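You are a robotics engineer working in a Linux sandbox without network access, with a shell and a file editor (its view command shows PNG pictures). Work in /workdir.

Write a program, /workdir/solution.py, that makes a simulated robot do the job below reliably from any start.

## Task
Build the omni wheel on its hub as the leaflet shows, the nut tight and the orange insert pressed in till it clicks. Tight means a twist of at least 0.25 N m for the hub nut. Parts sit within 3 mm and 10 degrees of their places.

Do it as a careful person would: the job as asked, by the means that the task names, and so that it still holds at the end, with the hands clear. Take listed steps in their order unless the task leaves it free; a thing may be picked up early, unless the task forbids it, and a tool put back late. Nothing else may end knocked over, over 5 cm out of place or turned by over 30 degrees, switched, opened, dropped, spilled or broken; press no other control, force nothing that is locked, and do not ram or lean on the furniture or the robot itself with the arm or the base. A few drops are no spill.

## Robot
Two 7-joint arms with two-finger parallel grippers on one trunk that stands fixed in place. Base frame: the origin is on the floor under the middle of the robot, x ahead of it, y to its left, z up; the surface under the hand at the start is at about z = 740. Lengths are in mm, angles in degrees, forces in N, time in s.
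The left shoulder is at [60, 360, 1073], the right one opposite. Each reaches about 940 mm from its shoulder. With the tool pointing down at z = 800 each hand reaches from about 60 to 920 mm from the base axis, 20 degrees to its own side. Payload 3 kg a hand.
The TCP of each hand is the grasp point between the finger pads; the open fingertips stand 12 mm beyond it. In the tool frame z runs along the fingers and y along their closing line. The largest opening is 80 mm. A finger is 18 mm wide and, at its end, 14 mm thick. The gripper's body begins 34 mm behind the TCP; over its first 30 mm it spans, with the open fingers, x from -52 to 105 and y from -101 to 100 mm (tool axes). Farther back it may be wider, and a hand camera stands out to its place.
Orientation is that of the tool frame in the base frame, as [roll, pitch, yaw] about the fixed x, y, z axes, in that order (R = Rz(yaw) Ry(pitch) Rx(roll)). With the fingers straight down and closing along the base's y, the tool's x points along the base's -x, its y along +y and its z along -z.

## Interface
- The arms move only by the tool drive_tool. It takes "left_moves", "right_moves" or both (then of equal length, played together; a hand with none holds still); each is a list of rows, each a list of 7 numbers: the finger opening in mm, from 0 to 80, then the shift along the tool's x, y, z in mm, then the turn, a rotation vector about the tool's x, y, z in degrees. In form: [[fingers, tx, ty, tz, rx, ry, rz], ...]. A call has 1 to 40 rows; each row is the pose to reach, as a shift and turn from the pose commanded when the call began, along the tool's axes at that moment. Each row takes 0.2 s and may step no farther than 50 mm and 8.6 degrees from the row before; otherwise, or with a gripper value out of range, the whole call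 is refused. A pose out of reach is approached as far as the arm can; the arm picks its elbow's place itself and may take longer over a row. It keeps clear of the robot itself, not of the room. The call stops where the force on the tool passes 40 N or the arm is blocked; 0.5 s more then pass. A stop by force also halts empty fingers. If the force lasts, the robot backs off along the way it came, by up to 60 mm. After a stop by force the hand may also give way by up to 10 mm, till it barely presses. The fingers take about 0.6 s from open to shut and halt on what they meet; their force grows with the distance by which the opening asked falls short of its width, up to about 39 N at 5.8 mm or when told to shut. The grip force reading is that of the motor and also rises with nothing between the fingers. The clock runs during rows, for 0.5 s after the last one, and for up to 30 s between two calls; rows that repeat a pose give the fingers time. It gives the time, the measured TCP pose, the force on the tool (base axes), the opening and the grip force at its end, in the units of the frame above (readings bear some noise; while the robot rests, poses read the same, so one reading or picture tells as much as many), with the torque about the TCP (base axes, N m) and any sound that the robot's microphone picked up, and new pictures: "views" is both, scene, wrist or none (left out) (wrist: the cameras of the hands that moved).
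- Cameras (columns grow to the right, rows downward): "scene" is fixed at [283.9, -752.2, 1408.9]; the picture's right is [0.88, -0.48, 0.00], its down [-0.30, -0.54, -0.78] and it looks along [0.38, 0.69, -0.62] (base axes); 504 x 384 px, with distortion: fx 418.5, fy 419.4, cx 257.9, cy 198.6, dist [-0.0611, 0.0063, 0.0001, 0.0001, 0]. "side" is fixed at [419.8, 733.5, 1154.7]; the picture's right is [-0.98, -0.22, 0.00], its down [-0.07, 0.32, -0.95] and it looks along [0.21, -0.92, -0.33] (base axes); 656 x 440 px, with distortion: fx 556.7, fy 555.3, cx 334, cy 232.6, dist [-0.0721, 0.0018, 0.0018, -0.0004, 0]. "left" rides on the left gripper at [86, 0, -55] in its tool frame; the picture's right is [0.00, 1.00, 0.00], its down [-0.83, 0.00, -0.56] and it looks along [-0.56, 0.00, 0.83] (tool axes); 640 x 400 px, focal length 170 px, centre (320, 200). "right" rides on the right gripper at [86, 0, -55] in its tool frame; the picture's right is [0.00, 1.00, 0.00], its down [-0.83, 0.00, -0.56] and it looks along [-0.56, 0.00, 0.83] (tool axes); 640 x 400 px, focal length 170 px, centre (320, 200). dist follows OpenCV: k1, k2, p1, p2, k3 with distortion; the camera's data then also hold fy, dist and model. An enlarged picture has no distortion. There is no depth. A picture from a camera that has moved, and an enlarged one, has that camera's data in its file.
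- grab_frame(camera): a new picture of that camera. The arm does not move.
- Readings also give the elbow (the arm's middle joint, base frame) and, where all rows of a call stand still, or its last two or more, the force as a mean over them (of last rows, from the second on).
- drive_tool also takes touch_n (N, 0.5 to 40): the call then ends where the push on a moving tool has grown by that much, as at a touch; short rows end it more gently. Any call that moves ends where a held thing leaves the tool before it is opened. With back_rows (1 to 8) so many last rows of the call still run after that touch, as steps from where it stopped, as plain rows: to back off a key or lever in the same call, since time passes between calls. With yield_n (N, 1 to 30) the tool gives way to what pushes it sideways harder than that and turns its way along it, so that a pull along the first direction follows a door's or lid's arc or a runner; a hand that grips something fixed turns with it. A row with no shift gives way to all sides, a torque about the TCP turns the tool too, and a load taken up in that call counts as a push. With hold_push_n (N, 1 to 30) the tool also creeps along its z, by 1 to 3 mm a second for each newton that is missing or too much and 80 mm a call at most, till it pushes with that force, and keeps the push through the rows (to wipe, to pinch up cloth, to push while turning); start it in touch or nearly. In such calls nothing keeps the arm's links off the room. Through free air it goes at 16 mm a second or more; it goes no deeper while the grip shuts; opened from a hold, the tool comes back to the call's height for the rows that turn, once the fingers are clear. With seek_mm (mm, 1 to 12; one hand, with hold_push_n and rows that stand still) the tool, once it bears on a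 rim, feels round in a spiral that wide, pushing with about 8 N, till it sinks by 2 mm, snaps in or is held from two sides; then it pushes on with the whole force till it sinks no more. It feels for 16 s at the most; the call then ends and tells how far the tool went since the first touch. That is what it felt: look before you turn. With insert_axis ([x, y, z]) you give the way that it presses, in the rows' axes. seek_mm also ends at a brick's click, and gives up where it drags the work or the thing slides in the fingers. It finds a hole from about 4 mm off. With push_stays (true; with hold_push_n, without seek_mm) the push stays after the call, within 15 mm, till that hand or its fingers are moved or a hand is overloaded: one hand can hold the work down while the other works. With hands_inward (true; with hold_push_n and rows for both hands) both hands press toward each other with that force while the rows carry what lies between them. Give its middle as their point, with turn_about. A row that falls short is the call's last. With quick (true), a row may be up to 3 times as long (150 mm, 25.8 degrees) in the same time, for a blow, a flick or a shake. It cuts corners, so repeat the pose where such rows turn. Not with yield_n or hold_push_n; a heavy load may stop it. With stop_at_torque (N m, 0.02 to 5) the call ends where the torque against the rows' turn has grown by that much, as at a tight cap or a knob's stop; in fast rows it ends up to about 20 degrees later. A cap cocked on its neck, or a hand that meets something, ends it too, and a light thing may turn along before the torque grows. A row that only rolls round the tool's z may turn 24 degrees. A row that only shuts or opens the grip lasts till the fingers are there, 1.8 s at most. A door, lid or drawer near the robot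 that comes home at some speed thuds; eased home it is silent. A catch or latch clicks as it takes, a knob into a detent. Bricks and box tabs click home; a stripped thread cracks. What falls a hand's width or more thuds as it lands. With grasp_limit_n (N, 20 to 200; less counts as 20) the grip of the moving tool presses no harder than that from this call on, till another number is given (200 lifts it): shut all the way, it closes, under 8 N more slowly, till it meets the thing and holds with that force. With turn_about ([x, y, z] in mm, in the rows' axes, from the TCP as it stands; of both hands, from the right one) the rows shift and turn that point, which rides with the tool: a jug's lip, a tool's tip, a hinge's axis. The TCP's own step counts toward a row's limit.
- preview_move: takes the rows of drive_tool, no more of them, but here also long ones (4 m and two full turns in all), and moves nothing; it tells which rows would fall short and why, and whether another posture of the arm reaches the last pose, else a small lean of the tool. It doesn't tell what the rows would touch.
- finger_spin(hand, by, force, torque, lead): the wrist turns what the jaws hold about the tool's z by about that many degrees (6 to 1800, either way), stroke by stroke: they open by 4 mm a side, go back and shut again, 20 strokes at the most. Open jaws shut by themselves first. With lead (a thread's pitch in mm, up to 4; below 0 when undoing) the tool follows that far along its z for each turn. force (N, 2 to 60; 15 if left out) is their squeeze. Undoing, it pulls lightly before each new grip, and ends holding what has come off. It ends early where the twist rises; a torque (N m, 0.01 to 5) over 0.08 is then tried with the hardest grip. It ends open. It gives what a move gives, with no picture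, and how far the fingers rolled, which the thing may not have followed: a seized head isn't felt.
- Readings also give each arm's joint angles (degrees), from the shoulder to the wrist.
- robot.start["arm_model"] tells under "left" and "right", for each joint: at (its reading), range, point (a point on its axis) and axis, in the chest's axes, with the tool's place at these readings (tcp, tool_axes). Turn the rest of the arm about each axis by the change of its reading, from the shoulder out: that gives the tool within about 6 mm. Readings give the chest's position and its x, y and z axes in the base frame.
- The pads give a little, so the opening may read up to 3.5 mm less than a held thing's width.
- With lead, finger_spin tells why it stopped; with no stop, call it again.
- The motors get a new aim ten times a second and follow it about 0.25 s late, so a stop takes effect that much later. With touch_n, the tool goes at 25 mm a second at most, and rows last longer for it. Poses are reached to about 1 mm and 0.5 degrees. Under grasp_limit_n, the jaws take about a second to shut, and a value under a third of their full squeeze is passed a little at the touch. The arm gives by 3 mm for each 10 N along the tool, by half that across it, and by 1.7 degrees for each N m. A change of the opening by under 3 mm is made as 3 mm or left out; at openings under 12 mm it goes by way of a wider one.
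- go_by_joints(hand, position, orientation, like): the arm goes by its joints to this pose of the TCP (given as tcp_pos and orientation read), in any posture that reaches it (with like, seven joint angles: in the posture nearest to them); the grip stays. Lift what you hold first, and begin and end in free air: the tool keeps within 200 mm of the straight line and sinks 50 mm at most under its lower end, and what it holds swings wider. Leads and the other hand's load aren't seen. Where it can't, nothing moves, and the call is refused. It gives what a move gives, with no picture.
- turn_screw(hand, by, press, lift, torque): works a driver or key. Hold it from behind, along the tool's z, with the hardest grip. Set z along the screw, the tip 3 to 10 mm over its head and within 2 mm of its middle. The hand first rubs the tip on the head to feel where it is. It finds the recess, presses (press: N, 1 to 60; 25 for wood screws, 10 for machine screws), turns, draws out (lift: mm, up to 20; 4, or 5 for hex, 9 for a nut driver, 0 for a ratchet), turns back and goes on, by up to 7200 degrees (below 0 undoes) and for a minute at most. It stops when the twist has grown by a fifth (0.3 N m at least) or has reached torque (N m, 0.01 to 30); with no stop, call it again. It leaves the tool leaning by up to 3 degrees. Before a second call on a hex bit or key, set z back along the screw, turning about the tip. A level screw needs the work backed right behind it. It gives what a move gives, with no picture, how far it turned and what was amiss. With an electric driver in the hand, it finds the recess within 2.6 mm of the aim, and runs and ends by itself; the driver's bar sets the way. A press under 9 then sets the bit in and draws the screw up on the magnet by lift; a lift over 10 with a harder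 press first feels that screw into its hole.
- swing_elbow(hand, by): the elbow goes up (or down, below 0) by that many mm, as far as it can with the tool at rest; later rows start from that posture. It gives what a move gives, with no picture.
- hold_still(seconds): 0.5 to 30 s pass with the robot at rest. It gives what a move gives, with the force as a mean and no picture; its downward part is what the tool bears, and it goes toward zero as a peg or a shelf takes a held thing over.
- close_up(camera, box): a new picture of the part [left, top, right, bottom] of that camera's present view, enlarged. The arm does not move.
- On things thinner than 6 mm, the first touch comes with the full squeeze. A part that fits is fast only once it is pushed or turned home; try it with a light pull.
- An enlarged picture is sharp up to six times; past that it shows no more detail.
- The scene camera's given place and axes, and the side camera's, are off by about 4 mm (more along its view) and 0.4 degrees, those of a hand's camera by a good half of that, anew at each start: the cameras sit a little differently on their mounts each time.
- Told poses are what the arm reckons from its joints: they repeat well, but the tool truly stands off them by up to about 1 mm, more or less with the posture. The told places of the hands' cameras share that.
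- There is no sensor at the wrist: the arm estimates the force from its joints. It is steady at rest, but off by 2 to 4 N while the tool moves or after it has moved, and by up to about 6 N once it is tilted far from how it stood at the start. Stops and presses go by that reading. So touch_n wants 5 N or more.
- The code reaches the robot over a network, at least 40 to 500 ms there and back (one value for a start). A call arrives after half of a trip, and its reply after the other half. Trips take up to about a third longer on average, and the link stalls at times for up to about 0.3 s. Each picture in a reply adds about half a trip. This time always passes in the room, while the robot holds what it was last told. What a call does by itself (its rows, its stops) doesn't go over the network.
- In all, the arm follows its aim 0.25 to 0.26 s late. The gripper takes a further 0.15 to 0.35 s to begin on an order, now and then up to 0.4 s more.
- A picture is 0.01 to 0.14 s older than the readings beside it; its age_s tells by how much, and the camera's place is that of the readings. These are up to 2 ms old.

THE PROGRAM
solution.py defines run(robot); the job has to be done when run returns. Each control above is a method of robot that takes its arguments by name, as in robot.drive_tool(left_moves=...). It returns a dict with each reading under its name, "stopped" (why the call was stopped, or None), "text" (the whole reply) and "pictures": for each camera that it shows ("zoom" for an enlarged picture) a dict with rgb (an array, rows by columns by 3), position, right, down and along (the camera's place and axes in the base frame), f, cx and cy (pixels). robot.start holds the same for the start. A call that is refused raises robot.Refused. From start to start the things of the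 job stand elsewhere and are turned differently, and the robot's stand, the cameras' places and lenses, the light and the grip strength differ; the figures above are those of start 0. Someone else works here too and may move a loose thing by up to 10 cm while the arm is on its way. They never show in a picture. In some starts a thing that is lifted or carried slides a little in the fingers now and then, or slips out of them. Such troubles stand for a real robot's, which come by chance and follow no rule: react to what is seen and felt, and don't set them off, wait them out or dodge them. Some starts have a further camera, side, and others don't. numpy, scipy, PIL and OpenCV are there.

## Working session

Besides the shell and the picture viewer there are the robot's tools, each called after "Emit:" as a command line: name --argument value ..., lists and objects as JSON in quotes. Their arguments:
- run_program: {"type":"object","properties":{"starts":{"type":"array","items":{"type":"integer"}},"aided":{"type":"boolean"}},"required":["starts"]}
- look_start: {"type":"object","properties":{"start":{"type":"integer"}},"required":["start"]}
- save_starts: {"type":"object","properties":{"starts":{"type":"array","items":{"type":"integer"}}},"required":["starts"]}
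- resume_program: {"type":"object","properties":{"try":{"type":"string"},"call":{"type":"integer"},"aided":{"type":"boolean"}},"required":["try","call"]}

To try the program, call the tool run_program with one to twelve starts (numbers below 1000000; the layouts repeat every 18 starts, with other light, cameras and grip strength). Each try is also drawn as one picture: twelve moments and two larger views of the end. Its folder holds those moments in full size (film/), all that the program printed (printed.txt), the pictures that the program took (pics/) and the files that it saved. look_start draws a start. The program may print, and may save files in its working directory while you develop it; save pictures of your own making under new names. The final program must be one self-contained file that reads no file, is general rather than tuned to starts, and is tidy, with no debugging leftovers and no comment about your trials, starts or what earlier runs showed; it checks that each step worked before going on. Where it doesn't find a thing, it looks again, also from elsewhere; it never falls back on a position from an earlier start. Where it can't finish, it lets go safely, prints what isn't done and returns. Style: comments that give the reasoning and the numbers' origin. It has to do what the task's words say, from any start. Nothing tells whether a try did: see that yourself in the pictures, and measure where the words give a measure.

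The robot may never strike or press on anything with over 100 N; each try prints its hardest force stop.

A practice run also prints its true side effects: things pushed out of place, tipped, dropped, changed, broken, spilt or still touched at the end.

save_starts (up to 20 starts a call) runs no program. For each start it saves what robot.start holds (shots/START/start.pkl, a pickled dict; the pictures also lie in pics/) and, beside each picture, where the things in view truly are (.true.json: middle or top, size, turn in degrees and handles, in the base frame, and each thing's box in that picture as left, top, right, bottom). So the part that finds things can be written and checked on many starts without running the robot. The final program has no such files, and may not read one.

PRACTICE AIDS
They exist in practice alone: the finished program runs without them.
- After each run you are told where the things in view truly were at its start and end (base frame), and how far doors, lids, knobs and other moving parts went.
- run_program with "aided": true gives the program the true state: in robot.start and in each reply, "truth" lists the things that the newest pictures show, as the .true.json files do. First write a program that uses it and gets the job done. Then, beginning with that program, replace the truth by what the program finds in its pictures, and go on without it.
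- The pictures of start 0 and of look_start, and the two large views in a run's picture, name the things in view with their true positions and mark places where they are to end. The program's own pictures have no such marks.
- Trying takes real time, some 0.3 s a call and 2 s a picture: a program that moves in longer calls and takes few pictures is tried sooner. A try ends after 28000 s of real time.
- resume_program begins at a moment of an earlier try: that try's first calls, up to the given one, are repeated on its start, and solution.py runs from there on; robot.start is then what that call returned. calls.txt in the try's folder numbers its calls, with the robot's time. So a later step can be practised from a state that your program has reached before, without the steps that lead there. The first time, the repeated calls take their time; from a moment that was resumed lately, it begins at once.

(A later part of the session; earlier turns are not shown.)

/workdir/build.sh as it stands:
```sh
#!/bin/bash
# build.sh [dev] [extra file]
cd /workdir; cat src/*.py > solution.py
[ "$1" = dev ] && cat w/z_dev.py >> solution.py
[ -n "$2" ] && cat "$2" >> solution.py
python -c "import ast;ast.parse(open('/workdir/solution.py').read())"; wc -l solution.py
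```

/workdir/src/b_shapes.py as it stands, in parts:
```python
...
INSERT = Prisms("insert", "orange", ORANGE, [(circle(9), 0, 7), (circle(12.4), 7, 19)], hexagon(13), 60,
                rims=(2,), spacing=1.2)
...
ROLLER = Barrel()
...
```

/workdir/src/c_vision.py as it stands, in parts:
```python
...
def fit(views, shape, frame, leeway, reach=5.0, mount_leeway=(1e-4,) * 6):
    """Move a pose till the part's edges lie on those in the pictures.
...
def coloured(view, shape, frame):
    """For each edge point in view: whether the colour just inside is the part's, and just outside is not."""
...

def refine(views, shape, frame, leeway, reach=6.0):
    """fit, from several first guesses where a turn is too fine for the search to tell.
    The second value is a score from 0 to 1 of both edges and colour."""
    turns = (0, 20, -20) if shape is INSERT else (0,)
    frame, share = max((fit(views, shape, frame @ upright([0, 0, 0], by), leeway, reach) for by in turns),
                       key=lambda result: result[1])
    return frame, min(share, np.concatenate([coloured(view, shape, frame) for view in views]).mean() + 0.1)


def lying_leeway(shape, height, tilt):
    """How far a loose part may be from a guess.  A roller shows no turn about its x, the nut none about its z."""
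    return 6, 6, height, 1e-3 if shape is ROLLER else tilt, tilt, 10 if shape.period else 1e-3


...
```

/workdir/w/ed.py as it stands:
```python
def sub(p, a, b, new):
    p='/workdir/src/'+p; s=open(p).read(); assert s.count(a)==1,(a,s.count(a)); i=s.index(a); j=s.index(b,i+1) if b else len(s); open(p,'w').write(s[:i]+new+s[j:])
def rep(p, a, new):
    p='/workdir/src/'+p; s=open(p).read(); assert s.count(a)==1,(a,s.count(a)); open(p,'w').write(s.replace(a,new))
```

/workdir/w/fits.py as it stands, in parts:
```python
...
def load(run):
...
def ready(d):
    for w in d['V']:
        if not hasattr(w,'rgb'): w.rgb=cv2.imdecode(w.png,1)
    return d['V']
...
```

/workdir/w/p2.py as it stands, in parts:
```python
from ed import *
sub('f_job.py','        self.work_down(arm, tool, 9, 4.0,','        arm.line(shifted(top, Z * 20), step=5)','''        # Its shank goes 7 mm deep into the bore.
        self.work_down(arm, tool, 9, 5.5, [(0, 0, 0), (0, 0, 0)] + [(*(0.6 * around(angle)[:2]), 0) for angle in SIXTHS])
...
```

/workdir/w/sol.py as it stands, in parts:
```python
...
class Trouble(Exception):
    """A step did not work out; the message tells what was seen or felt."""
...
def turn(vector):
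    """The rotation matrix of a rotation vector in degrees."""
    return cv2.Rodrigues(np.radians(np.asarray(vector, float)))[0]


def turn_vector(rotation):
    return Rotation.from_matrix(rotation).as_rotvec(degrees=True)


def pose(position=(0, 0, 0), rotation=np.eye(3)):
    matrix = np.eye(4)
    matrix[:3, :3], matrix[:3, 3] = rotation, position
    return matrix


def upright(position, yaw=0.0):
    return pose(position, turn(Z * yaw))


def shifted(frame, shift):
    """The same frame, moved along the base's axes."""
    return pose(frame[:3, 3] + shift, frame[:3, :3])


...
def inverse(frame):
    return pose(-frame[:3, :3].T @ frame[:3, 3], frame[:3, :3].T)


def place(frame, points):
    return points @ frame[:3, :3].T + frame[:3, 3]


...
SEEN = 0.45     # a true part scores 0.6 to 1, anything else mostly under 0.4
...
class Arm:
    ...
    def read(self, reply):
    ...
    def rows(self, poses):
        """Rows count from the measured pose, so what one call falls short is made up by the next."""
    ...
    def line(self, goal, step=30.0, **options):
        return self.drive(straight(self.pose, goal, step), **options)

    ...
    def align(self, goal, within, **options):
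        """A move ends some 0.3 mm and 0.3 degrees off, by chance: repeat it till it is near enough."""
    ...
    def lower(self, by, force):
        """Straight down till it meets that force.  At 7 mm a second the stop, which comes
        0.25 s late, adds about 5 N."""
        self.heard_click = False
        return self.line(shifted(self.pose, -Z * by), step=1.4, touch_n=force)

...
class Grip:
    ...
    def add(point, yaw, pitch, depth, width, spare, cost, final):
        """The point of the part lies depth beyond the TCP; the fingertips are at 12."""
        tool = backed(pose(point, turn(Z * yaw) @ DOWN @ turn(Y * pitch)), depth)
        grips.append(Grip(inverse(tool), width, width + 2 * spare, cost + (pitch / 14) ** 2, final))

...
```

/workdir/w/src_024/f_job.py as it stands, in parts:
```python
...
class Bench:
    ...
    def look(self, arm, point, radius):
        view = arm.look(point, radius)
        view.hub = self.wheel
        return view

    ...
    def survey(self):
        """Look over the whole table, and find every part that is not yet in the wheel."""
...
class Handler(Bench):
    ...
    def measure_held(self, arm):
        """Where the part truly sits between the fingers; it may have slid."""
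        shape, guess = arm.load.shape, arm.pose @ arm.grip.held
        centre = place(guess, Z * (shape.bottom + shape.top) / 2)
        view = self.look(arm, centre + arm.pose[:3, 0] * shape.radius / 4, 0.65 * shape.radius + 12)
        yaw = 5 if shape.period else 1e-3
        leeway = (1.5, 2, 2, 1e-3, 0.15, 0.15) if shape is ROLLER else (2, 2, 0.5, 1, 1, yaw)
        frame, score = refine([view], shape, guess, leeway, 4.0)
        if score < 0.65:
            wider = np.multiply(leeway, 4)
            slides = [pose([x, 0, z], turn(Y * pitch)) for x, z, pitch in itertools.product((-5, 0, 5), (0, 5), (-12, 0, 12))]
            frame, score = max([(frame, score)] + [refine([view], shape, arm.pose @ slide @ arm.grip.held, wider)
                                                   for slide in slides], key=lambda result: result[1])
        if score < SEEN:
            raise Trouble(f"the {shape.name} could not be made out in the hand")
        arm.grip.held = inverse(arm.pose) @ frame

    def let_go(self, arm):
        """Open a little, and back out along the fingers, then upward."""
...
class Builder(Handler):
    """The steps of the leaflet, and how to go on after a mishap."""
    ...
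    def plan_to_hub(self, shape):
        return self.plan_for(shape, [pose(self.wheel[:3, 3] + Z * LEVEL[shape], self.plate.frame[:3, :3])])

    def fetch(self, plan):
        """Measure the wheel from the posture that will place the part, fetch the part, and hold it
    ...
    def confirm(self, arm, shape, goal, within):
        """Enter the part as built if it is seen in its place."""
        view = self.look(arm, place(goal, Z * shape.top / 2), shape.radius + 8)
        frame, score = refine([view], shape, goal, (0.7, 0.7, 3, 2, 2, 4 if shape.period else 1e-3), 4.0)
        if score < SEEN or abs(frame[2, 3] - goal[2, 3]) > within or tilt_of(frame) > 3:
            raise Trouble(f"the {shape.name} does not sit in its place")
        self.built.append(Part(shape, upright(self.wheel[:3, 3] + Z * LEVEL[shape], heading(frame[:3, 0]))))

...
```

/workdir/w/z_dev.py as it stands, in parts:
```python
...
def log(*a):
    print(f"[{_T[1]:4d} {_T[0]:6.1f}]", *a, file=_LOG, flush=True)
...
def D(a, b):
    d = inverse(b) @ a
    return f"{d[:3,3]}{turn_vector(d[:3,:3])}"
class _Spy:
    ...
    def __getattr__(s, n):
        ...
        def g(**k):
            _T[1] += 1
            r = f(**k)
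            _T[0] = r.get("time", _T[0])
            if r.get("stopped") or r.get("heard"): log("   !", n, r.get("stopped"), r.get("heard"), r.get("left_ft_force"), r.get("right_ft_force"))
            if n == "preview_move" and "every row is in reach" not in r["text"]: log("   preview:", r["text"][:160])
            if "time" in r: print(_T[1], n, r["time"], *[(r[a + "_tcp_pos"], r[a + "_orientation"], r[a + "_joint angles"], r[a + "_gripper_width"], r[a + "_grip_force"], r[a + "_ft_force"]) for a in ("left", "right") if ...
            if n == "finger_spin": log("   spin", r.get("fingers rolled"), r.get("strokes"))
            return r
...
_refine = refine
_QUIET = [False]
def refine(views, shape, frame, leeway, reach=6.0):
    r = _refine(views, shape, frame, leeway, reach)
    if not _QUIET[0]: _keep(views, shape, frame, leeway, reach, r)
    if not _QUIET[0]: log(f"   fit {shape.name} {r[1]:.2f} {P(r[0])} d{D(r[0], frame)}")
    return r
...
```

```bash
cd /workdir && PYTHONPATH=w python - <<'E'
from ed import *
sub('c_vision.py','def refine(','def lying_leeway','''def refine(views, shape, frame, leeway, reach=6.0, known=False):
    """fit, from several first guesses where a turn is too fine for the search to tell.

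    The second value is a score from 0 to 1 of both edges and colour.  For a part that
    is known to be there, edges alone count: from near, a gloss may hide its colour.
    """
    turns = (0, 20, -20) if shape is INSERT else (0,)
    frame, share = max((fit(views, shape, frame @ upright([0, 0, 0], by), leeway, reach) for by in turns),
                       key=lambda result: result[1])
    colour = 1 if known else np.concatenate([coloured(view, shape, frame) for view in views]).mean()
    return frame, min(share, colour + 0.1)


''')
E
cd w; cat > t_held.py <<'E'
from fits import *
import glob,os
from multiprocessing import Pool
def one(r):
    run=os.path.basename(r); F=load(run); seen=set(); out=[]
    for d in F:
        lw=tuple(d['leeway'])
        if lw[:3] in((1.5,2,2),(2,2,0.5)) and d['call'] not in seen:
            seen.add(d['call']); V=ready(d); S=d['S']; tool=V[0].tool; held=inverse(tool)@d['guess']
            f,s=refine(V,S,d['guess'],lw,4.0,True)
            o=f"{d['shape'][0]}{s:.2f}"
            if s<0.85:
                slides = [pose([x, 0, z], turn(Y * pitch)) for x, z, pitch in itertools.product((-5, 0, 5), (0, 5), (-12, 0, 12))]
                g,t=max([refine(V,S,tool@sl@held,np.multiply(lw,4),6.0,True) for sl in slides],key=lambda r:r[1])
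                dd=inverse(f)@g
                o+=f"({d['call']} >{t:.2f} d{np.linalg.norm(dd[:3,3]):.1f} a{np.linalg.norm(turn_vector(dd[:3,:3])[(S is ROLLER):2+(S is ROLLER)]):.0f})"
            out.append(o)
    return run+' '+' '.join(out)
with Pool(4) as p:
    for l in p.map(one,sorted(glob.glob('/workdir/runs/024*'))): print(l)
E
nproc; time python t_held.py
```

```text
2
024_start1 r1.00 r0.92 r1.00 r0.94 r1.00 r0.91 r0.87 w0.81(177 >0.81 d0.0 a0) r0.92 r0.90 r0.92 r1.00 r1.00 r0.94 r0.94 t0.91 n1.00 i0.97
024_start11 r1.00 r1.00 r0.93 r0.93 r0.93 r0.90 r0.90 w0.73(223 >0.75 d0.1 a0) r0.66(286 >0.95 d0.3 a3) r1.00 r0.92 r0.92 r0.97 r0.95 t0.88 n0.93 i0.96 i0.87
024_start12 r1.00 r0.90 r0.88 r0.93 r0.90 r1.00 w0.76(181 >0.77 d0.1 a0) r1.00 r1.00 r1.00 r1.00 r1.00 r0.92 r0.90 t0.79(343 >0.80 d0.0 a0) n0.96 i0.84(399 >0.88 d0.0 a0)
024_start13 r0.90 r1.00 r0.88 r0.90 r1.00 r0.88 w0.73(165 >0.73 d0.0 a0) r0.92 r0.90 r0.92 r1.00 r1.00 r0.92 t0.76(318 >0.76 d0.0 a0) n0.94
024_start14 r0.93 r0.95 r0.87 r0.86 r0.90 r0.85 w0.85(214 >0.86 d0.0 a0) r0.90 r0.94 r0.87 r1.00 r0.93 r1.00 t0.79(360 >0.79 d0.0 a0) n0.85(382 >0.91 d0.2 a0) i0.91 i0.99
024_start15 r0.90 r0.80(102 >1.00 d0.2 a2) r0.92 r0.92 r0.90 r0.84(187 >0.92 d0.1 a2) w0.74(211 >0.74 d0.0 a0) r1.00 r0.92 r0.92 r0.97 r0.92 r0.95 t0.94 n0.94 i0.77(413 >0.84 d0.2 a1)
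024_start16 r1.00 r0.88 r0.93 r0.97 r1.00 r0.87 r0.93 w0.71(201 >0.72 d0.2 a0) r0.93 r0.93 r1.00 r0.98 r0.95 r1.00 t0.89 n0.96 i0.96
024_start17 r0.87 r0.89 r1.00 r0.92 r1.00 r0.90 w0.84(203 >0.84 d0.0 a0) r0.92 r0.88 r1.00 r1.00 r1.00 r1.00 t0.78(354 >0.78 d0.0 a0) n0.97 i0.96
024_start6 r0.87 r1.00 r0.87 r0.89 r0.89 r1.00 r0.94 w0.79(173 >0.80 d0.0 a0) r1.00 r1.00 r0.84(231 >0.92 d0.4 a2) r0.92 r0.89 r1.00 t0.77(311 >0.77 d0.0 a0) n0.71(333 >1.00 d5.8 a6) i0.96
024_start7 r1.00 r1.00 r1.00 r1.00 r0.86 r1.00 w0.77(199 >0.77 d0.0 a0) r1.00 r0.90 r0.90 r0.89 r1.00 r1.00 t0.85(356 >0.86 d0.0 a0) n0.88 i0.90
024_start8 r0.92 r1.00 r0.94 r0.92 r0.92 r1.00 w0.80(180 >0.80 d0.0 a0) r0.89 r0.93 r1.00 r0.95 r0.92 r0.92 r0.90 t0.72(382 >0.72 d0.0 a0) n0.89 i0.88
024_start9 r0.92 r1.00 r0.93 r1.00 r0.90 r0.92 w0.80(232 >0.81 d0.0 a0) r1.00 r1.00 r0.90 r1.00 r1.00 r0.92 t0.76(415 >0.77 d0.0 a0) n0.94 i0.98 i0.95 i0.94 i0.98
real	0m31.732s
user	0m46.364s
sys	0m1.083s
```

```bash
cd /workdir && PYTHONPATH=w python - <<'E'
from ed import *
sub('f_job.py','''        frame, score = refine([view], shape, guess, leeway, 4.0)
''','''        if score < SEEN:
            raise Trouble(f"the {shape.name} could not be made out in the hand")''','''        frame, score = refine([view], shape, guess, leeway, 4.0, known=True)
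        if score < 0.85:    # try it slid and swung between the pads, and take that if it fits clearly better
            slides = [arm.pose @ pose([x, 0, z], turn(Y * pitch)) @ arm.grip.held
                      for x, z, pitch in itertools.product((-5, 0, 5), (0, 5), (-12, 0, 12))]
            other = max((refine([view], shape, slid, np.multiply(leeway, 4), known=True) for slid in slides),
                        key=lambda result: result[1])
            if other[1] > score + 0.1:
                frame, score = other
''')
rep('f_job.py','''(0.7, 0.7, 3, 2, 2, 4 if shape.period else 1e-3), 4.0)''','''(0.7, 0.7, 3, 2, 2, 4 if shape.period else 1e-3), 4.0, known=True)''')
s=open('w/z_dev.py').read()
s=s.replace('''def refine(views, shape, frame, leeway, reach=6.0):
    r = _refine(views, shape, frame, leeway, reach)''','''def refine(views, shape, frame, leeway, reach=6.0, known=False):
    r = _refine(views, shape, frame, leeway, reach, known)''')
s=s.replace('''log("   !", n, r.get("stopped"), r.get("heard")''','''log("   !", n, str(r.get("stopped")).replace("the force on the tool changed by as much as was asked; the commanded pose now lies on the row's line, as far along as the tool got", "touch"), r.get("heard")''')
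open('w/z_dev.py','w').write(s)
E
cat > w/x_ins.py <<'E'

def run(robot):
    robot = _Spy(robot)
    b = Builder(robot)
    b.survey()
    plan = b.plan_to_hub(INSERT); arm = plan.arm
    goal, tool = b.fetch(plan)
    off = np.random.default_rng(int(abs(b.wheel[0,3])*1000)).normal(0, 0.4, 3) * [1, 1, 0]
    print("offset", off, "squeeze", arm.squeeze)
    tool = shifted(tool, off)
    arm.align(shifted(tool, Z * 9), 0.25)
    arm.lower(10, 5)
    print("touch at", arm.pose[2, 3] - tool[2, 3])
    axis = arm.pose[:3, :3].T @ -Z
    r = arm.read(robot.drive_tool(**{arm.side + "_moves": arm.rows([arm.pose] * 10)}, hold_push_n=28, seek_mm=2, insert_axis=[float(v) for v in axis]))
    print(r["text"][:900])
    print("now", arm.pose[:3, 3] - tool[:3, 3], "click", arm.heard_click)
    h = arm.grip.held.copy()
    b.measure_held(arm)
    print("slid", D(arm.grip.held, h), "part", D(arm.pose @ arm.grip.held, goal))
    b.let_go(arm)
    arm.line(shifted(arm.pose, Z * 10))
    view = b.look(arm, place(goal, Z * 10), 20)
    f, s = refine([view], INSERT, goal, (0.7, 0.7, 3, 2, 2, 4), 6.0, True)
    print("end", D(f, goal), s)
E
./build.sh dev w/x_ins.py
```

```text
1726 solution.py
```

Emit:
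run_program --starts '[1,6,8,11,14]'

```text
start 1: the program ran to its end; ended at 146 s after 65 calls; force stops 0; side effects: none; picture: runs/025_start1/film.png
truly, at the start (base frame, mm): white middle plate middle [779.0, 166.0, 755.0], turned -20.0 degrees; blue top plate middle [767.0, -163.0, 749.0], turned -167.0 degrees; red roller middle [849.0, 297.0, 750.0], turned 89.0 degrees; red roller middle [599.0, 70.0, 750.0], turned 163.0 degrees; red roller middle [582.0, -5.0, 750.0], turned 15.0 degrees; red roller middle [458.0, 47.0, 750.0], turned -44.0 degrees; red roller middle [680.0, 300.0, 750.0], turned -121.0 degrees; red roller middle [642.0, 336.0, 750.0], turned 55.0 degrees; red roller middle [566.0, -80.0, 750.0], turned -59.0 degrees; red roller middle [657.0, -101.0, 758.0], turned -96.0 degrees; red roller middle [600.0, -222.0, 758.0], turned -87.0 degrees; red roller middle [658.0, -327.0, 750.0], turned 155.0 degrees; red roller middle [422.0, -201.0, 750.0], turned 58.0 degrees; red roller middle [532.0, -264.0, 750.0], turned 76.0 degrees; hub nut middle [492.0, -68.0, 745.0], turned -34.0 degrees; orange hub insert middle [524.0, -185.0, 749.0], turned 66.0 degrees
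truly, at the end (base frame, mm): white middle plate middle [779.0, 166.0, 755.0], turned -20.0 degrees; blue top plate middle [767.0, -163.0, 749.0], turned -167.0 degrees; red roller middle [849.0, 297.0, 750.0], turned 89.0 degrees; red roller middle [599.0, 70.0, 750.0], turned 163.0 degrees; red roller middle [582.0, -5.0, 750.0], turned 15.0 degrees; red roller middle [458.0, 47.0, 750.0], turned -44.0 degrees; red roller middle [680.0, 300.0, 750.0], turned -121.0 degrees; red roller middle [642.0, 336.0, 750.0], turned 55.0 degrees; red roller middle [566.0, -80.0, 750.0], turned -59.0 degrees; red roller middle [657.0, -101.0, 758.0], turned -96.0 degrees; red roller middle [600.0, -222.0, 758.0], turned -87.0 degrees; red roller middle [658.0, -327.0, 750.0], turned 155.0 degrees; red roller middle [422.0, -201.0, 750.0], turned 58.0 degrees; red roller middle [532.0, -264.0, 750.0], turned 76.0 degrees; hub nut middle [492.0, -68.0, 745.0], turned -34.0 degrees; orange hub insert middle [690.0, 10.0, 825.0], turned 93.0 degrees
offset [ 0.22  0.28 -0.  ] squeeze 29.3
touch at 5.585430568295351
time: 140.0
left_tcp_pos: [689.4, 9.1, 834.5]
left_orientation: [179.9, -0.1, 75.2]
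left_ft_force: [-1.3, -0.2, 1.3]
left_mean force: [-0.58, -1.04, 7.74]
left_torque: [0.25, 0.06, -0.08]
left_gripper_width: 23.8
left_grip_force: 28.9
left_joint angles: [11.5, 49.7, 22.8, 83.0, -22.2, 51.6, -63.9]
left_elbow: [337.9, 270.9, 1219.0]
right_tcp_pos: [630.9, -500.3, 999.5]
right_orientation: [179.9, 0.2, 179.9]
right_ft_force: [0.5, 0.8, 0.7]
right_mean force: [-0.13, 0.76, 0.66]
right_torque: [-0.12, 0.1, -0.04]
right_gripper_width: 80.0
right_grip_force: 0.0
right_joint angles: [-1.3, 11.3, -13.0, 115.4, 3.3, 53.5, -15.9]
right_elbow: [200.0, -381.9, 1367.0]
left joints allow a turn about the tool's z of: [160.0, -210.0]
the left tool went since the first touch: [-0.9, -0.5, -9.2]
chest position: [0.0, -0.0, 1073.1]
chest axes: [[1.0, 0.0, 0.0], [0.0, 1.0, 0.0], [0.0, 0.0, 1.0]]
heard: sna
now [-0.72 -1.21 -3.61] click True
slid [0.45 0.71 1.93][ 0.59 -0.22  1.61] part [-1.26 -1.49 -1.7 ][   0.04   -1.83 -178.15]
end [-0.69 -0.68 -1.49][-0.31  0.57  2.69] 0.9772727272727273

start 6: the program ran to its end; ended at 134 s after 65 calls; force stops 0; side effects: none; picture: runs/025_start6/film.png
truly, at the start (base frame, mm): white middle plate middle [794.0, 227.0, 755.0], turned -89.0 degrees; blue top plate middle [765.0, -203.0, 749.0], turned -122.0 degrees; red roller middle [431.0, 55.0, 750.0], turned 10.0 degrees; red roller middle [798.0, -73.0, 750.0], turned 98.0 degrees; red roller middle [454.0, -45.0, 750.0], turned 68.0 degrees; red roller middle [645.0, 325.0, 750.0], turned -85.0 degrees; red roller middle [412.0, 155.0, 750.0], turned 12.0 degrees; red roller middle [701.0, 222.0, 750.0], turned 168.0 degrees; red roller middle [523.0, -50.0, 750.0], turned -179.0 degrees; red roller middle [644.0, -263.0, 750.0], turned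 114.0 degrees; red roller middle [580.0, -6.0, 750.0], turned 21.0 degrees; red roller middle [638.0, -321.0, 750.0], turned 73.0 degrees; red roller middle [482.0, 93.0, 750.0], turned 174.0 degrees; red roller middle [482.0, -139.0, 750.0], turned 29.0 degrees; hub nut middle [596.0, 66.0, 745.0], turned -117.0 degrees; orange hub insert middle [480.0, 188.0, 749.0], turned -9.0 degrees
truly, at the end (base frame, mm): white middle plate middle [794.0, 227.0, 755.0], turned -89.0 degrees; blue top plate middle [765.0, -203.0, 749.0], turned -122.0 degrees; red roller middle [431.0, 55.0, 750.0], turned 10.0 degrees; red roller middle [798.0, -73.0, 750.0], turned 98.0 degrees; red roller middle [454.0, -45.0, 750.0], turned 68.0 degrees; red roller middle [645.0, 325.0, 750.0], turned -85.0 degrees; red roller middle [412.0, 155.0, 750.0], turned 12.0 degrees; red roller middle [701.0, 222.0, 750.0], turned 168.0 degrees; red roller middle [523.0, -50.0, 750.0], turned -179.0 degrees; red roller middle [644.0, -263.0, 750.0], turned 114.0 degrees; red roller middle [580.0, -6.0, 750.0], turned 21.0 degrees; red roller middle [638.0, -321.0, 750.0], turned 73.0 degrees; red roller middle [482.0, 93.0, 750.0], turned 174.0 degrees; red roller middle [482.0, -139.0, 750.0], turned 29.0 degrees; hub nut middle [596.0, 66.0, 745.0], turned -117.0 degrees; orange hub insert middle [691.0, 12.0, 828.0], turned -32.0 degrees
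offset [ 0.12 -0.33  0.  ] squeeze 38.9
touch at 5.387412724811838
time: 127.7
left_tcp_pos: [688.4, 9.5, 843.2]
left_orientation: [-178.9, -0.7, -132.4]
left_ft_force: [0.3, 0.7, 1.0]
left_mean force: [-0.21, 0.4, 8.81]
left_torque: [-0.04, 0.12, -0.03]
left_gripper_width: 23.5
left_grip_force: 38.9
left_joint angles: [29.8, 45.4, -1.0, 85.1, 2.2, 48.5, 75.3]
left_elbow: [306.0, 221.0, 1236.0]
right_tcp_pos: [631.2, -499.9, 1000.1]
right_orientation: [179.9, 0.0, -179.6]
right_ft_force: [0.2, 0.7, -1.0]
right_mean force: [0.18, 0.28, -0.41]
right_torque: [-0.08, 0.11, 0.03]
right_gripper_width: 80.0
right_grip_force: 0.0
right_joint angles: [-1.8, 11.3, -12.6, 115.1, 3.1, 53.9, -16.3]
right_elbow: [199.9, -381.9, 1367.0]
left joints allow a turn about the tool's z of: [310.0, -60.0]
the left tool went since the first touch: [-1.4, 2.1, -1.1]
chest position: [0.0, 0.0, 1072.9]
chest axes: [[1.0, 0.0, 0.0], [0.0, 1.0, 0.0], [0.0, 0.0, 1.0]]
stopped in ro
now [-0.52  1.76  4.09] click False
slid [-2.17 -0.98  0.95][ -4.65   9.4  -20.02] part [-1.67  0.25  5.03][ -5.1    8.97 -20.17]
end [0.51 0.74 2.55][-0.17 10.95 19.87] 0.5376344086021505

start 8: the program ran to its end; ended at 157 s after 73 calls; force stops 0; side effects: none; picture: runs/025_start8/film.png
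truly, at the start (base frame, mm): white middle plate middle [769.0, 56.0, 755.0], turned -85.0 degrees; blue top plate middle [773.0, -254.0, 749.0], turned -106.0 degrees; red roller middle [433.0, -44.0, 750.0], turned 108.0 degrees; red roller middle [518.0, 16.0, 750.0], turned 69.0 degrees; red roller middle [529.0, -230.0, 750.0], turned 49.0 degrees; red roller middle [460.0, 35.0, 750.0], turned -18.0 degrees; red roller middle [511.0, 173.0, 750.0], turned -164.0 degrees; red roller middle [657.0, 172.0, 753.0], turned 3.0 degrees; red roller middle [479.0, -337.0, 750.0], turned -11.0 degrees; red roller middle [827.0, -50.0, 750.0], turned -7.0 degrees; red roller middle [566.0, -391.0, 750.0], turned -20.0 degrees; red roller middle [580.0, -115.0, 750.0], turned -6.0 degrees; red roller middle [423.0, -134.0, 750.0], turned 134.0 degrees; red roller middle [761.0, -385.0, 750.0], turned 162.0 degrees; hub nut middle [517.0, -116.0, 745.0], turned -63.0 degrees; orange hub insert middle [503.0, -234.0, 749.0], turned 65.0 degrees
truly, at the end (base frame, mm): white middle plate middle [769.0, 56.0, 755.0], turned -85.0 degrees; blue top plate middle [773.0, -254.0, 749.0], turned -106.0 degrees; red roller middle [433.0, -44.0, 750.0], turned 108.0 degrees; red roller middle [518.0, 16.0, 750.0], turned 69.0 degrees; red roller middle [531.0, -227.0, 750.0], turned 45.0 degrees; red roller middle [460.0, 35.0, 750.0], turned -18.0 degrees; red roller middle [511.0, 173.0, 750.0], turned -164.0 degrees; red roller middle [657.0, 172.0, 753.0], turned 3.0 degrees; red roller middle [479.0, -337.0, 750.0], turned -11.0 degrees; red roller middle [827.0, -50.0, 750.0], turned -7.0 degrees; red roller middle [566.0, -391.0, 750.0], turned -20.0 degrees;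 red roller middle [580.0, -115.0, 750.0], turned -6.0 degrees; red roller middle [423.0, -134.0, 750.0], turned 134.0 degrees; red roller middle [761.0, -385.0, 750.0], turned 162.0 degrees; hub nut middle [517.0, -116.0, 745.0], turned -63.0 degrees; orange hub insert middle [689.0, -91.0, 828.0], turned 91.0 degrees
offset [-0.49 -0.14  0.  ] squeeze 25.2
touch at 5.346307958287866
time: 149.2
left_tcp_pos: [687.8, -91.9, 840.1]
left_orientation: [-180.0, -1.2, -135.4]
left_ft_force: [0.5, 1.1, -0.1]
left_mean force: [-0.56, 2.12, 7.37]
left_torque: [0.11, -0.11, 0.09]
left_gripper_width: 23.7
left_grip_force: 25.5
left_joint angles: [35.3, 58.5, 0.3, 61.5, 1.0, 60.2, 79.5]
left_elbow: [315.0, 179.1, 1168.1]
right_tcp_pos: [629.4, -500.5, 999.2]
right_orientation: [179.9, 0.2, -179.9]
right_ft_force: [-0.4, -0.4, 0.1]
right_mean force: [-0.39, 0.47, 0.97]
right_torque: [-0.06, -0.04, 0.09]
right_gripper_width: 80.0
right_grip_force: 0.1
right_joint angles: [-4.6, 11.0, -9.6, 115.6, 2.4, 53.4, -15.7]
right_elbow: [198.0, -385.1, 1367.9]
left joints allow a turn about the tool's z of: [300.0, -50.0]
the left tool went since the first touch: [-1.6, -1.7, -5.0]
chest position: [0.2, 0.1, 1073.1]
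chest axes: [[1.0, 0.0, 0.0], [0.0, 1.0, 0.0], [0.0, 0.0, 1.0]]
stopped in
now [-1.29 -1.63  0.25] click False
slid [5.34 1.8  3.79][  6.46 -21.69  -0.54] part [2.89 0.99 4.03][  5.95 -21.61   0.21]
end [1.15 0.01 0.23][ 0.1  -7.81 15.68] 0.8349514563106796

start 11: the program ran to its end; ended at 146 s after 68 calls; force stops 0; side effects: none; picture: runs/025_start11/film.png
truly, at the start (base frame, mm): white middle plate middle [753.0, 151.0, 755.0], turned -87.0 degrees; blue top plate middle [756.0, -227.0, 749.0], turned 4.0 degrees; red roller middle [761.0, 254.0, 750.0], turned -63.0 degrees; red roller middle [813.0, 29.0, 750.0], turned 133.0 degrees; red roller middle [793.0, -37.0, 750.0], turned 66.0 degrees; red roller middle [505.0, 145.0, 750.0], turned -64.0 degrees; red roller middle [553.0, -47.0, 750.0], turned -17.0 degrees; red roller middle [654.0, 313.0, 750.0], turned -107.0 degrees; red roller middle [419.0, -98.0, 750.0], turned -12.0 degrees; red roller middle [504.0, -248.0, 750.0], turned -33.0 degrees; red roller middle [461.0, -48.0, 750.0], turned 7.0 degrees; red roller middle [606.0, -189.0, 758.0], turned -62.0 degrees; red roller middle [514.0, -133.0, 750.0], turned 131.0 degrees; red roller middle [731.0, -334.0, 750.0], turned 54.0 degrees; hub nut middle [523.0, 57.0, 745.0], turned -33.0 degrees; orange hub insert middle [712.0, -93.0, 749.0], turned -90.0 degrees
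truly, at the end (base frame, mm): white middle plate middle [753.0, 151.0, 755.0], turned -87.0 degrees; blue top plate middle [756.0, -227.0, 749.0], turned 4.0 degrees; red roller middle [761.0, 254.0, 750.0], turned -63.0 degrees; red roller middle [813.0, 29.0, 750.0], turned 133.0 degrees; red roller middle [793.0, -37.0, 750.0], turned 66.0 degrees; red roller middle [505.0, 145.0, 750.0], turned -64.0 degrees; red roller middle [553.0, -47.0, 750.0], turned -17.0 degrees; red roller middle [654.0, 313.0, 750.0], turned -107.0 degrees; red roller middle [419.0, -98.0, 750.0], turned -12.0 degrees; red roller middle [504.0, -248.0, 750.0], turned -33.0 degrees; red roller middle [461.0, -48.0, 750.0], turned 7.0 degrees; red roller middle [606.0, -189.0, 758.0], turned -62.0 degrees; red roller middle [514.0, -133.0, 750.0], turned 131.0 degrees; red roller middle [731.0, -334.0, 750.0], turned 54.0 degrees; hub nut middle [523.0, 57.0, 745.0], turned -33.0 degrees; orange hub insert middle [690.0, 10.0, 825.0], turned -92.0 degrees
offset [-0.89  0.34 -0.  ] squeeze 23.7
touch at 4.875986225458064
time: 139.0
left_tcp_pos: [630.4, 499.4, 1001.1]
left_orientation: [-180.0, -0.2, 179.7]
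left_ft_force: [0.1, 0.7, -0.4]
left_mean force: [0.38, 1.28, -0.15]
left_torque: [-0.03, -0.03, -0.07]
left_gripper_width: 80.0
left_grip_force: 0.1
left_joint angles: [-21.6, 11.1, 8.2, 115.1, -2.0, 54.2, -12.6]
left_elbow: [194.9, 400.9, 1367.0]
right_tcp_pos: [690.0, 12.3, 834.1]
right_orientation: [-179.9, -0.4, -90.2]
right_ft_force: [-1.2, -1.2, 4.1]
right_mean force: [-0.36, -0.66, 10.36]
right_torque: [-0.07, 0.07, 0.0]
right_gripper_width: 24.1
right_grip_force: 24.0
right_joint angles: [22.2, 49.8, 11.2, 79.4, -11.4, 52.0, -53.2]
right_elbow: [326.1, -233.9, 1215.0]
right joints allow a turn about the tool's z of: [190.0, -170.0]
the right tool went since the first touch: [0.3, 1.0, -9.1]
chest position: [0.0, -0.1, 1073.0]
chest axes: [[1.0, 0.0, 0.0], [0.0, 1.0, 0.0], [0.0, 0.0, 1.0]]
he
now [ 0.56  1.04 -4.72] click True
slid [ 0.47 -0.33  3.18][-0.7  -1.27 -1.83] part [ 0.99  1.69 -1.55][ 0.19 -1.79 58.48]
end [ 0.48  0.51 -1.21][ 0.47 -0.55 -1.35] 0.9882352941176471

start 14: the program ran to its end; ended at 128 s after 66 calls; force stops 0; side effects: none; picture: runs/025_start14/film.png
truly, at the start (base frame, mm): white middle plate middle [777.0, 349.0, 755.0], turned 74.0 degrees; blue top plate middle [775.0, -116.0, 749.0], turned -112.0 degrees; red roller middle [710.0, 213.0, 750.0], turned -92.0 degrees; red roller middle [567.0, 397.0, 750.0], turned 128.0 degrees; red roller middle [588.0, 153.0, 750.0], turned -82.0 degrees; red roller middle [554.0, 62.0, 750.0], turned 105.0 degrees; red roller middle [516.0, 293.0, 750.0], turned -55.0 degrees; red roller middle [834.0, 232.0, 750.0], turned -78.0 degrees; red roller middle [696.0, -236.0, 750.0], turned 134.0 degrees; red roller middle [418.0, -68.0, 750.0], turned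 -57.0 degrees; red roller middle [485.0, -42.0, 750.0], turned -124.0 degrees; red roller middle [523.0, 199.0, 750.0], turned -65.0 degrees; red roller middle [452.0, 78.0, 750.0], turned 82.0 degrees; red roller middle [558.0, -45.0, 750.0], turned 165.0 degrees; hub nut middle [797.0, 54.0, 745.0], turned 20.0 degrees; orange hub insert middle [800.0, 135.0, 749.0], turned -147.0 degrees
truly, at the end (base frame, mm): white middle plate middle [777.0, 349.0, 755.0], turned 74.0 degrees; blue top plate middle [775.0, -116.0, 749.0], turned -112.0 degrees; red roller middle [710.0, 213.0, 750.0], turned -92.0 degrees; red roller middle [567.0, 397.0, 750.0], turned 128.0 degrees; red roller middle [588.0, 153.0, 750.0], turned -82.0 degrees; red roller middle [554.0, 62.0, 750.0], turned 105.0 degrees; red roller middle [516.0, 293.0, 750.0], turned -55.0 degrees; red roller middle [834.0, 232.0, 750.0], turned -78.0 degrees; red roller middle [696.0, -236.0, 750.0], turned 134.0 degrees; red roller middle [418.0, -68.0, 750.0], turned -57.0 degrees; red roller middle [485.0, -42.0, 750.0], turned -124.0 degrees; red roller middle [523.0, 199.0, 750.0], turned -65.0 degrees; red roller middle [452.0, 78.0, 750.0], turned 82.0 degrees; red roller middle [558.0, -45.0, 750.0], turned 165.0 degrees; hub nut middle [797.0, 54.0, 745.0], turned 20.0 degrees; orange hub insert middle [690.0, 110.0, 825.0], turned -148.0 degrees
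offset [-0.24 -0.17 -0.  ] squeeze 37.7
touch at 5.026891147689071
time: 123.3
left_tcp_pos: [688.9, 109.6, 835.3]
left_orientation: [-180.0, -8.3, 15.0]
left_ft_force: [-0.8, -0.2, 1.2]
left_mean force: [-1.84, 0.92, 12.89]
left_torque: [0.1, 0.0, -0.13]
left_gripper_width: 23.6
left_grip_force: 38.0
left_joint angles: [-10.5, 45.4, 37.0, 100.0, -46.3, 43.2, -114.0]
left_elbow: [336.1, 360.8, 1247.9]
right_tcp_pos: [631.7, -499.9, 1000.0]
right_orientation: [-180.0, 0.1, -180.0]
right_ft_force: [-1.0, 0.2, 1.6]
right_mean force: [-0.41, 0.22, 2.16]
right_torque: [-0.03, -0.13, 0.13]
right_gripper_width: 80.2
right_grip_force: 0.1
right_joint angles: [-0.3, 11.4, -14.1, 115.1, 3.5, 53.8, -16.2]
right_elbow: [201.1, -381.0, 1366.9]
left joints allow a turn about the tool's z of: [100.0, -290.0]
the left tool went since the first touch: [-0.6, 0.5, -9.8]
chest position: [-0.0, 0.1, 1073.2]
chest axes: [[1.0, 0.0, 0.0], [0.0, 1.0, 0.0], [0.0, 0.0, 1.0]]
he
now [-0.86  0.24 -4.67] click True
slid [2.65 1.36 0.58][-1.85 -0.78  2.7 ] part [-3.37  2.18 -4.09][ -0.51  -2.39 122.61]
end [-1.06  0.54 -0.74][0.36 0.58 1.61] 0.9901960784313726
```

```bash
cd /workdir && python - <<'E'
s=open('w/x_ins.py').read()
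a=s.index('    axis = '); b=s.index('    print("now"')
s=s[:a]+'''    arm.lower(arm.pose[2, 3] - tool[2, 3] + 9, 26)
'''+s[b:]
open('w/x_ins2.py','w').write(s)
E
./build.sh dev w/x_ins2.py
```

```text
1724 solution.py
```

Emit:
run_program --starts '[6,8,11,9,15]'

```text
start 6: the program ran to its end; ended at 129 s after 66 calls; force stops 0; side effects: none; picture: runs/026_start6/film.png
truly, at the start (base frame, mm): white middle plate middle [794.0, 227.0, 755.0], turned -89.0 degrees; blue top plate middle [765.0, -203.0, 749.0], turned -122.0 degrees; red roller middle [431.0, 55.0, 750.0], turned 10.0 degrees; red roller middle [798.0, -73.0, 750.0], turned 98.0 degrees; red roller middle [454.0, -45.0, 750.0], turned 68.0 degrees; red roller middle [645.0, 325.0, 750.0], turned -85.0 degrees; red roller middle [412.0, 155.0, 750.0], turned 12.0 degrees; red roller middle [701.0, 222.0, 750.0], turned 168.0 degrees; red roller middle [523.0, -50.0, 750.0], turned -179.0 degrees; red roller middle [644.0, -263.0, 750.0], turned 114.0 degrees; red roller middle [580.0, -6.0, 750.0], turned 21.0 degrees; red roller middle [638.0, -321.0, 750.0], turned 73.0 degrees; red roller middle [482.0, 93.0, 750.0], turned 174.0 degrees; red roller middle [482.0, -139.0, 750.0], turned 29.0 degrees; hub nut middle [596.0, 66.0, 745.0], turned -117.0 degrees; orange hub insert middle [480.0, 188.0, 749.0], turned -9.0 degrees
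truly, at the end (base frame, mm): white middle plate middle [794.0, 227.0, 755.0], turned -89.0 degrees; blue top plate middle [765.0, -203.0, 749.0], turned -122.0 degrees; red roller middle [431.0, 55.0, 750.0], turned 10.0 degrees; red roller middle [798.0, -73.0, 750.0], turned 98.0 degrees; red roller middle [454.0, -45.0, 750.0], turned 68.0 degrees; red roller middle [645.0, 325.0, 750.0], turned -85.0 degrees; red roller middle [412.0, 155.0, 750.0], turned 12.0 degrees; red roller middle [701.0, 222.0, 750.0], turned 168.0 degrees; red roller middle [523.0, -50.0, 750.0], turned -179.0 degrees; red roller middle [644.0, -263.0, 750.0], turned 114.0 degrees; red roller middle [580.0, -6.0, 750.0], turned 21.0 degrees; red roller middle [638.0, -321.0, 750.0], turned 73.0 degrees; red roller middle [482.0, 93.0, 750.0], turned 174.0 degrees; red roller middle [482.0, -139.0, 750.0], turned 29.0 degrees; hub nut middle [596.0, 66.0, 745.0], turned -117.0 degrees; orange hub insert middle [690.0, 10.0, 826.0], turned -23.0 degrees
offset [-0.66 -0.23 -0.  ] squeeze 39.2
touch at 5.336254492927878
now [2.57 0.54 3.74] click False
slid [ 1.87 -0.23 -0.79][-1.26  1.41 -7.55] part [ 3.81 -1.2   2.96][-1.92  1.04 -7.41]
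end [ 1.04 -0.23 -0.04][ 0.17 -0.38  3.62] 0.9072164948453608

start 8: the program ran to its end; ended at 144 s after 66 calls; force stops 0; side effects: none; picture: runs/026_start8/film.png
truly, at the start (base frame, mm): white middle plate middle [769.0, 56.0, 755.0], turned -85.0 degrees; blue top plate middle [773.0, -254.0, 749.0], turned -106.0 degrees; red roller middle [433.0, -44.0, 750.0], turned 108.0 degrees; red roller middle [518.0, 16.0, 750.0], turned 69.0 degrees; red roller middle [529.0, -230.0, 750.0], turned 49.0 degrees; red roller middle [460.0, 35.0, 750.0], turned -18.0 degrees; red roller middle [511.0, 173.0, 750.0], turned -164.0 degrees; red roller middle [657.0, 172.0, 753.0], turned 3.0 degrees; red roller middle [479.0, -337.0, 750.0], turned -11.0 degrees; red roller middle [827.0, -50.0, 750.0], turned -7.0 degrees; red roller middle [566.0, -391.0, 750.0], turned -20.0 degrees; red roller middle [580.0, -115.0, 750.0], turned -6.0 degrees; red roller middle [423.0, -134.0, 750.0], turned 134.0 degrees; red roller middle [761.0, -385.0, 750.0], turned 162.0 degrees; hub nut middle [517.0, -116.0, 745.0], turned -63.0 degrees; orange hub insert middle [503.0, -234.0, 749.0], turned 65.0 degrees
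truly, at the end (base frame, mm): white middle plate middle [769.0, 56.0, 755.0], turned -85.0 degrees; blue top plate middle [773.0, -254.0, 749.0], turned -106.0 degrees; red roller middle [433.0, -44.0, 750.0], turned 108.0 degrees; red roller middle [518.0, 16.0, 750.0], turned 69.0 degrees; red roller middle [531.0, -227.0, 750.0], turned 46.0 degrees; red roller middle [460.0, 35.0, 750.0], turned -18.0 degrees; red roller middle [511.0, 173.0, 750.0], turned -164.0 degrees; red roller middle [657.0, 172.0, 753.0], turned 3.0 degrees; red roller middle [479.0, -337.0, 750.0], turned -11.0 degrees; red roller middle [827.0, -50.0, 750.0], turned -7.0 degrees; red roller middle [566.0, -391.0, 750.0], turned -20.0 degrees; red roller middle [580.0, -115.0, 750.0], turned -6.0 degrees; red roller middle [423.0, -134.0, 750.0], turned 134.0 degrees; red roller middle [761.0, -385.0, 750.0], turned 162.0 degrees; hub nut middle [517.0, -116.0, 745.0], turned -63.0 degrees; orange hub insert middle [692.0, -89.0, 828.0], turned 93.0 degrees
offset [ 0.65 -0.66 -0.  ] squeeze 25.0
touch at 5.462475836276894
now [0.98 0.42 2.36] click False
slid [0.61 0.32 1.71][-1.48  2.87 -1.16] part [ 1.89 -0.73  4.07][-1.53  2.9  -1.23]
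end [0.86 0.13 2.82][ 4.36 10.73 19.09] 0.6

start 11: the program ran to its end; ended at 145 s after 70 calls; force stops 0; side effects: none; picture: runs/026_start11/film.png
truly, at the start (base frame, mm): white middle plate middle [753.0, 151.0, 755.0], turned -87.0 degrees; blue top plate middle [756.0, -227.0, 749.0], turned 4.0 degrees; red roller middle [761.0, 254.0, 750.0], turned -63.0 degrees; red roller middle [813.0, 29.0, 750.0], turned 133.0 degrees; red roller middle [793.0, -37.0, 750.0], turned 66.0 degrees; red roller middle [505.0, 145.0, 750.0], turned -64.0 degrees; red roller middle [553.0, -47.0, 750.0], turned -17.0 degrees; red roller middle [654.0, 313.0, 750.0], turned -107.0 degrees; red roller middle [419.0, -98.0, 750.0], turned -12.0 degrees; red roller middle [504.0, -248.0, 750.0], turned -33.0 degrees; red roller middle [461.0, -48.0, 750.0], turned 7.0 degrees; red roller middle [606.0, -189.0, 758.0], turned -62.0 degrees; red roller middle [514.0, -133.0, 750.0], turned 131.0 degrees; red roller middle [731.0, -334.0, 750.0], turned 54.0 degrees; hub nut middle [523.0, 57.0, 745.0], turned -33.0 degrees; orange hub insert middle [712.0, -93.0, 749.0], turned -90.0 degrees
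truly, at the end (base frame, mm): white middle plate middle [753.0, 151.0, 755.0], turned -87.0 degrees; blue top plate middle [756.0, -227.0, 749.0], turned 4.0 degrees; red roller middle [761.0, 254.0, 750.0], turned -63.0 degrees; red roller middle [813.0, 29.0, 750.0], turned 133.0 degrees; red roller middle [793.0, -37.0, 750.0], turned 66.0 degrees; red roller middle [505.0, 145.0, 750.0], turned -64.0 degrees; red roller middle [553.0, -47.0, 750.0], turned -17.0 degrees; red roller middle [654.0, 313.0, 750.0], turned -107.0 degrees; red roller middle [419.0, -98.0, 750.0], turned -12.0 degrees; red roller middle [504.0, -248.0, 750.0], turned -33.0 degrees; red roller middle [461.0, -48.0, 750.0], turned 7.0 degrees; red roller middle [606.0, -189.0, 758.0], turned -62.0 degrees; red roller middle [514.0, -133.0, 750.0], turned 131.0 degrees; red roller middle [731.0, -334.0, 750.0], turned 54.0 degrees; hub nut middle [523.0, 57.0, 745.0], turned -33.0 degrees; orange hub insert middle [690.0, 12.0, 828.0], turned -92.0 degrees
offset [-0.2  -0.01  0.  ] squeeze 24.7
touch at 5.880672936933593
now [0.22 4.49 1.68] click False
slid [-1.97 -0.08 -0.32][ 0.74 17.71  1.36] part [1.72 2.2  1.34][-8.93 15.53 60.74]
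end [0.28 0.86 2.61][ -8.72   4.69 -14.88] 0.5789473684210527

start 9: the program ran to its end; ended at 164 s after 82 calls; force stops 0; side effects: none; picture: runs/026_start9/film.png
truly, at the start (base frame, mm): white middle plate middle [778.0, 190.0, 755.0], turned -14.0 degrees; blue top plate middle [788.0, -276.0, 749.0], turned -180.0 degrees; red roller middle [460.0, 50.0, 750.0], turned -125.0 degrees; red roller middle [531.0, 247.0, 750.0], turned -158.0 degrees; red roller middle [457.0, 141.0, 750.0], turned -162.0 degrees; red roller middle [517.0, -39.0, 750.0], turned -61.0 degrees; red roller middle [564.0, 340.0, 750.0], turned -43.0 degrees; red roller middle [715.0, 299.0, 750.0], turned 87.0 degrees; red roller middle [661.0, -261.0, 750.0], turned 137.0 degrees; red roller middle [624.0, -325.0, 750.0], turned -85.0 degrees; red roller middle [514.0, -145.0, 750.0], turned -158.0 degrees; red roller middle [534.0, 123.0, 750.0], turned -113.0 degrees; red roller middle [478.0, -231.0, 750.0], turned 141.0 degrees; red roller middle [585.0, -32.0, 750.0], turned -29.0 degrees; hub nut middle [554.0, 50.0, 745.0], turned 151.0 degrees; orange hub insert middle [827.0, -27.0, 749.0], turned 99.0 degrees
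truly, at the end (base frame, mm): white middle plate middle [778.0, 190.0, 755.0], turned -14.0 degrees; blue top plate middle [788.0, -276.0, 749.0], turned -180.0 degrees; red roller middle [460.0, 50.0, 750.0], turned -125.0 degrees; red roller middle [531.0, 247.0, 750.0], turned -158.0 degrees; red roller middle [457.0, 141.0, 750.0], turned -162.0 degrees; red roller middle [517.0, -39.0, 750.0], turned -61.0 degrees; red roller middle [564.0, 340.0, 750.0], turned -43.0 degrees; red roller middle [715.0, 299.0, 750.0], turned 87.0 degrees; red roller middle [661.0, -261.0, 750.0], turned 137.0 degrees; red roller middle [624.0, -325.0, 750.0], turned -85.0 degrees; red roller middle [514.0, -145.0, 750.0], turned -158.0 degrees; red roller middle [534.0, 123.0, 750.0], turned -113.0 degrees; red roller middle [478.0, -231.0, 750.0], turned 141.0 degrees; red roller middle [585.0, -32.0, 750.0], turned -29.0 degrees; hub nut middle [554.0, 50.0, 745.0], turned 151.0 degrees; orange hub insert middle [691.0, 11.0, 828.0], turned 150.0 degrees
offset [-0.08  0.55 -0.  ] squeeze 26.7
touch at 5.383737934201463
now [3.56 1.27 1.28] click False
slid [-2.34  0.34  0.8 ][ 0.46 13.74  0.61] part [1.95 0.02 2.06][ 0.09 12.81  0.64]
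end [0.76 0.17 2.61][ 0.13 13.53 -0.89] 0.8351648351648352

start 15: the program ran to its end; ended at 135 s after 71 calls; force stops 0; side effects: none; picture: runs/026_start15/film.png
truly, at the start (base frame, mm): white middle plate middle [764.0, 379.0, 755.0], turned 147.0 degrees; blue top plate middle [799.0, -116.0, 749.0], turned 179.0 degrees; red roller middle [494.0, 244.0, 750.0], turned -92.0 degrees; red roller middle [501.0, 203.0, 750.0], turned -99.0 degrees; red roller middle [754.0, 212.0, 750.0], turned -44.0 degrees; red roller middle [824.0, 189.0, 750.0], turned 180.0 degrees; red roller middle [793.0, 99.0, 750.0], turned -79.0 degrees; red roller middle [720.0, 220.0, 750.0], turned 146.0 degrees; red roller middle [675.0, -229.0, 750.0], turned -93.0 degrees; red roller middle [615.0, -205.0, 750.0], turned 20.0 degrees; red roller middle [529.0, 138.0, 750.0], turned -98.0 degrees; red roller middle [496.0, -37.0, 750.0], turned 98.0 degrees; red roller middle [738.0, 14.0, 750.0], turned -5.0 degrees; red roller middle [444.0, 188.0, 750.0], turned -11.0 degrees; hub nut middle [608.0, 148.0, 745.0], turned -143.0 degrees; orange hub insert middle [522.0, 51.0, 749.0], turned -28.0 degrees
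truly, at the end (base frame, mm): white middle plate middle [764.0, 379.0, 755.0], turned 147.0 degrees; blue top plate middle [799.0, -116.0, 749.0], turned 179.0 degrees; red roller middle [494.0, 244.0, 750.0], turned -92.0 degrees; red roller middle [501.0, 203.0, 750.0], turned -99.0 degrees; red roller middle [754.0, 212.0, 750.0], turned -44.0 degrees; red roller middle [824.0, 189.0, 750.0], turned 180.0 degrees; red roller middle [793.0, 99.0, 750.0], turned -79.0 degrees; red roller middle [720.0, 220.0, 750.0], turned 146.0 degrees; red roller middle [675.0, -229.0, 750.0], turned -93.0 degrees; red roller middle [615.0, -205.0, 750.0], turned 20.0 degrees; red roller middle [529.0, 138.0, 750.0], turned -98.0 degrees; red roller middle [496.0, -37.0, 750.0], turned 98.0 degrees; red roller middle [738.0, 14.0, 750.0], turned -5.0 degrees; red roller middle [444.0, 188.0, 750.0], turned -11.0 degrees; hub nut middle [608.0, 148.0, 745.0], turned -143.0 degrees; orange hub insert middle [692.0, 111.0, 828.0], turned -28.0 degrees
offset [-0.24 -0.11 -0.  ] squeeze 24.7
touch at 5.755750788713613
now [4.22 1.92 1.56] click False
slid [-0.72  0.24 -0.56][-1.23 16.7   1.92] part [ 3.7  -0.44  1.  ][-1.85 16.55  1.85]
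end [ 0.04 -0.06  3.  ][-2.05 11.    0.2 ] 0.5333333333333333
```

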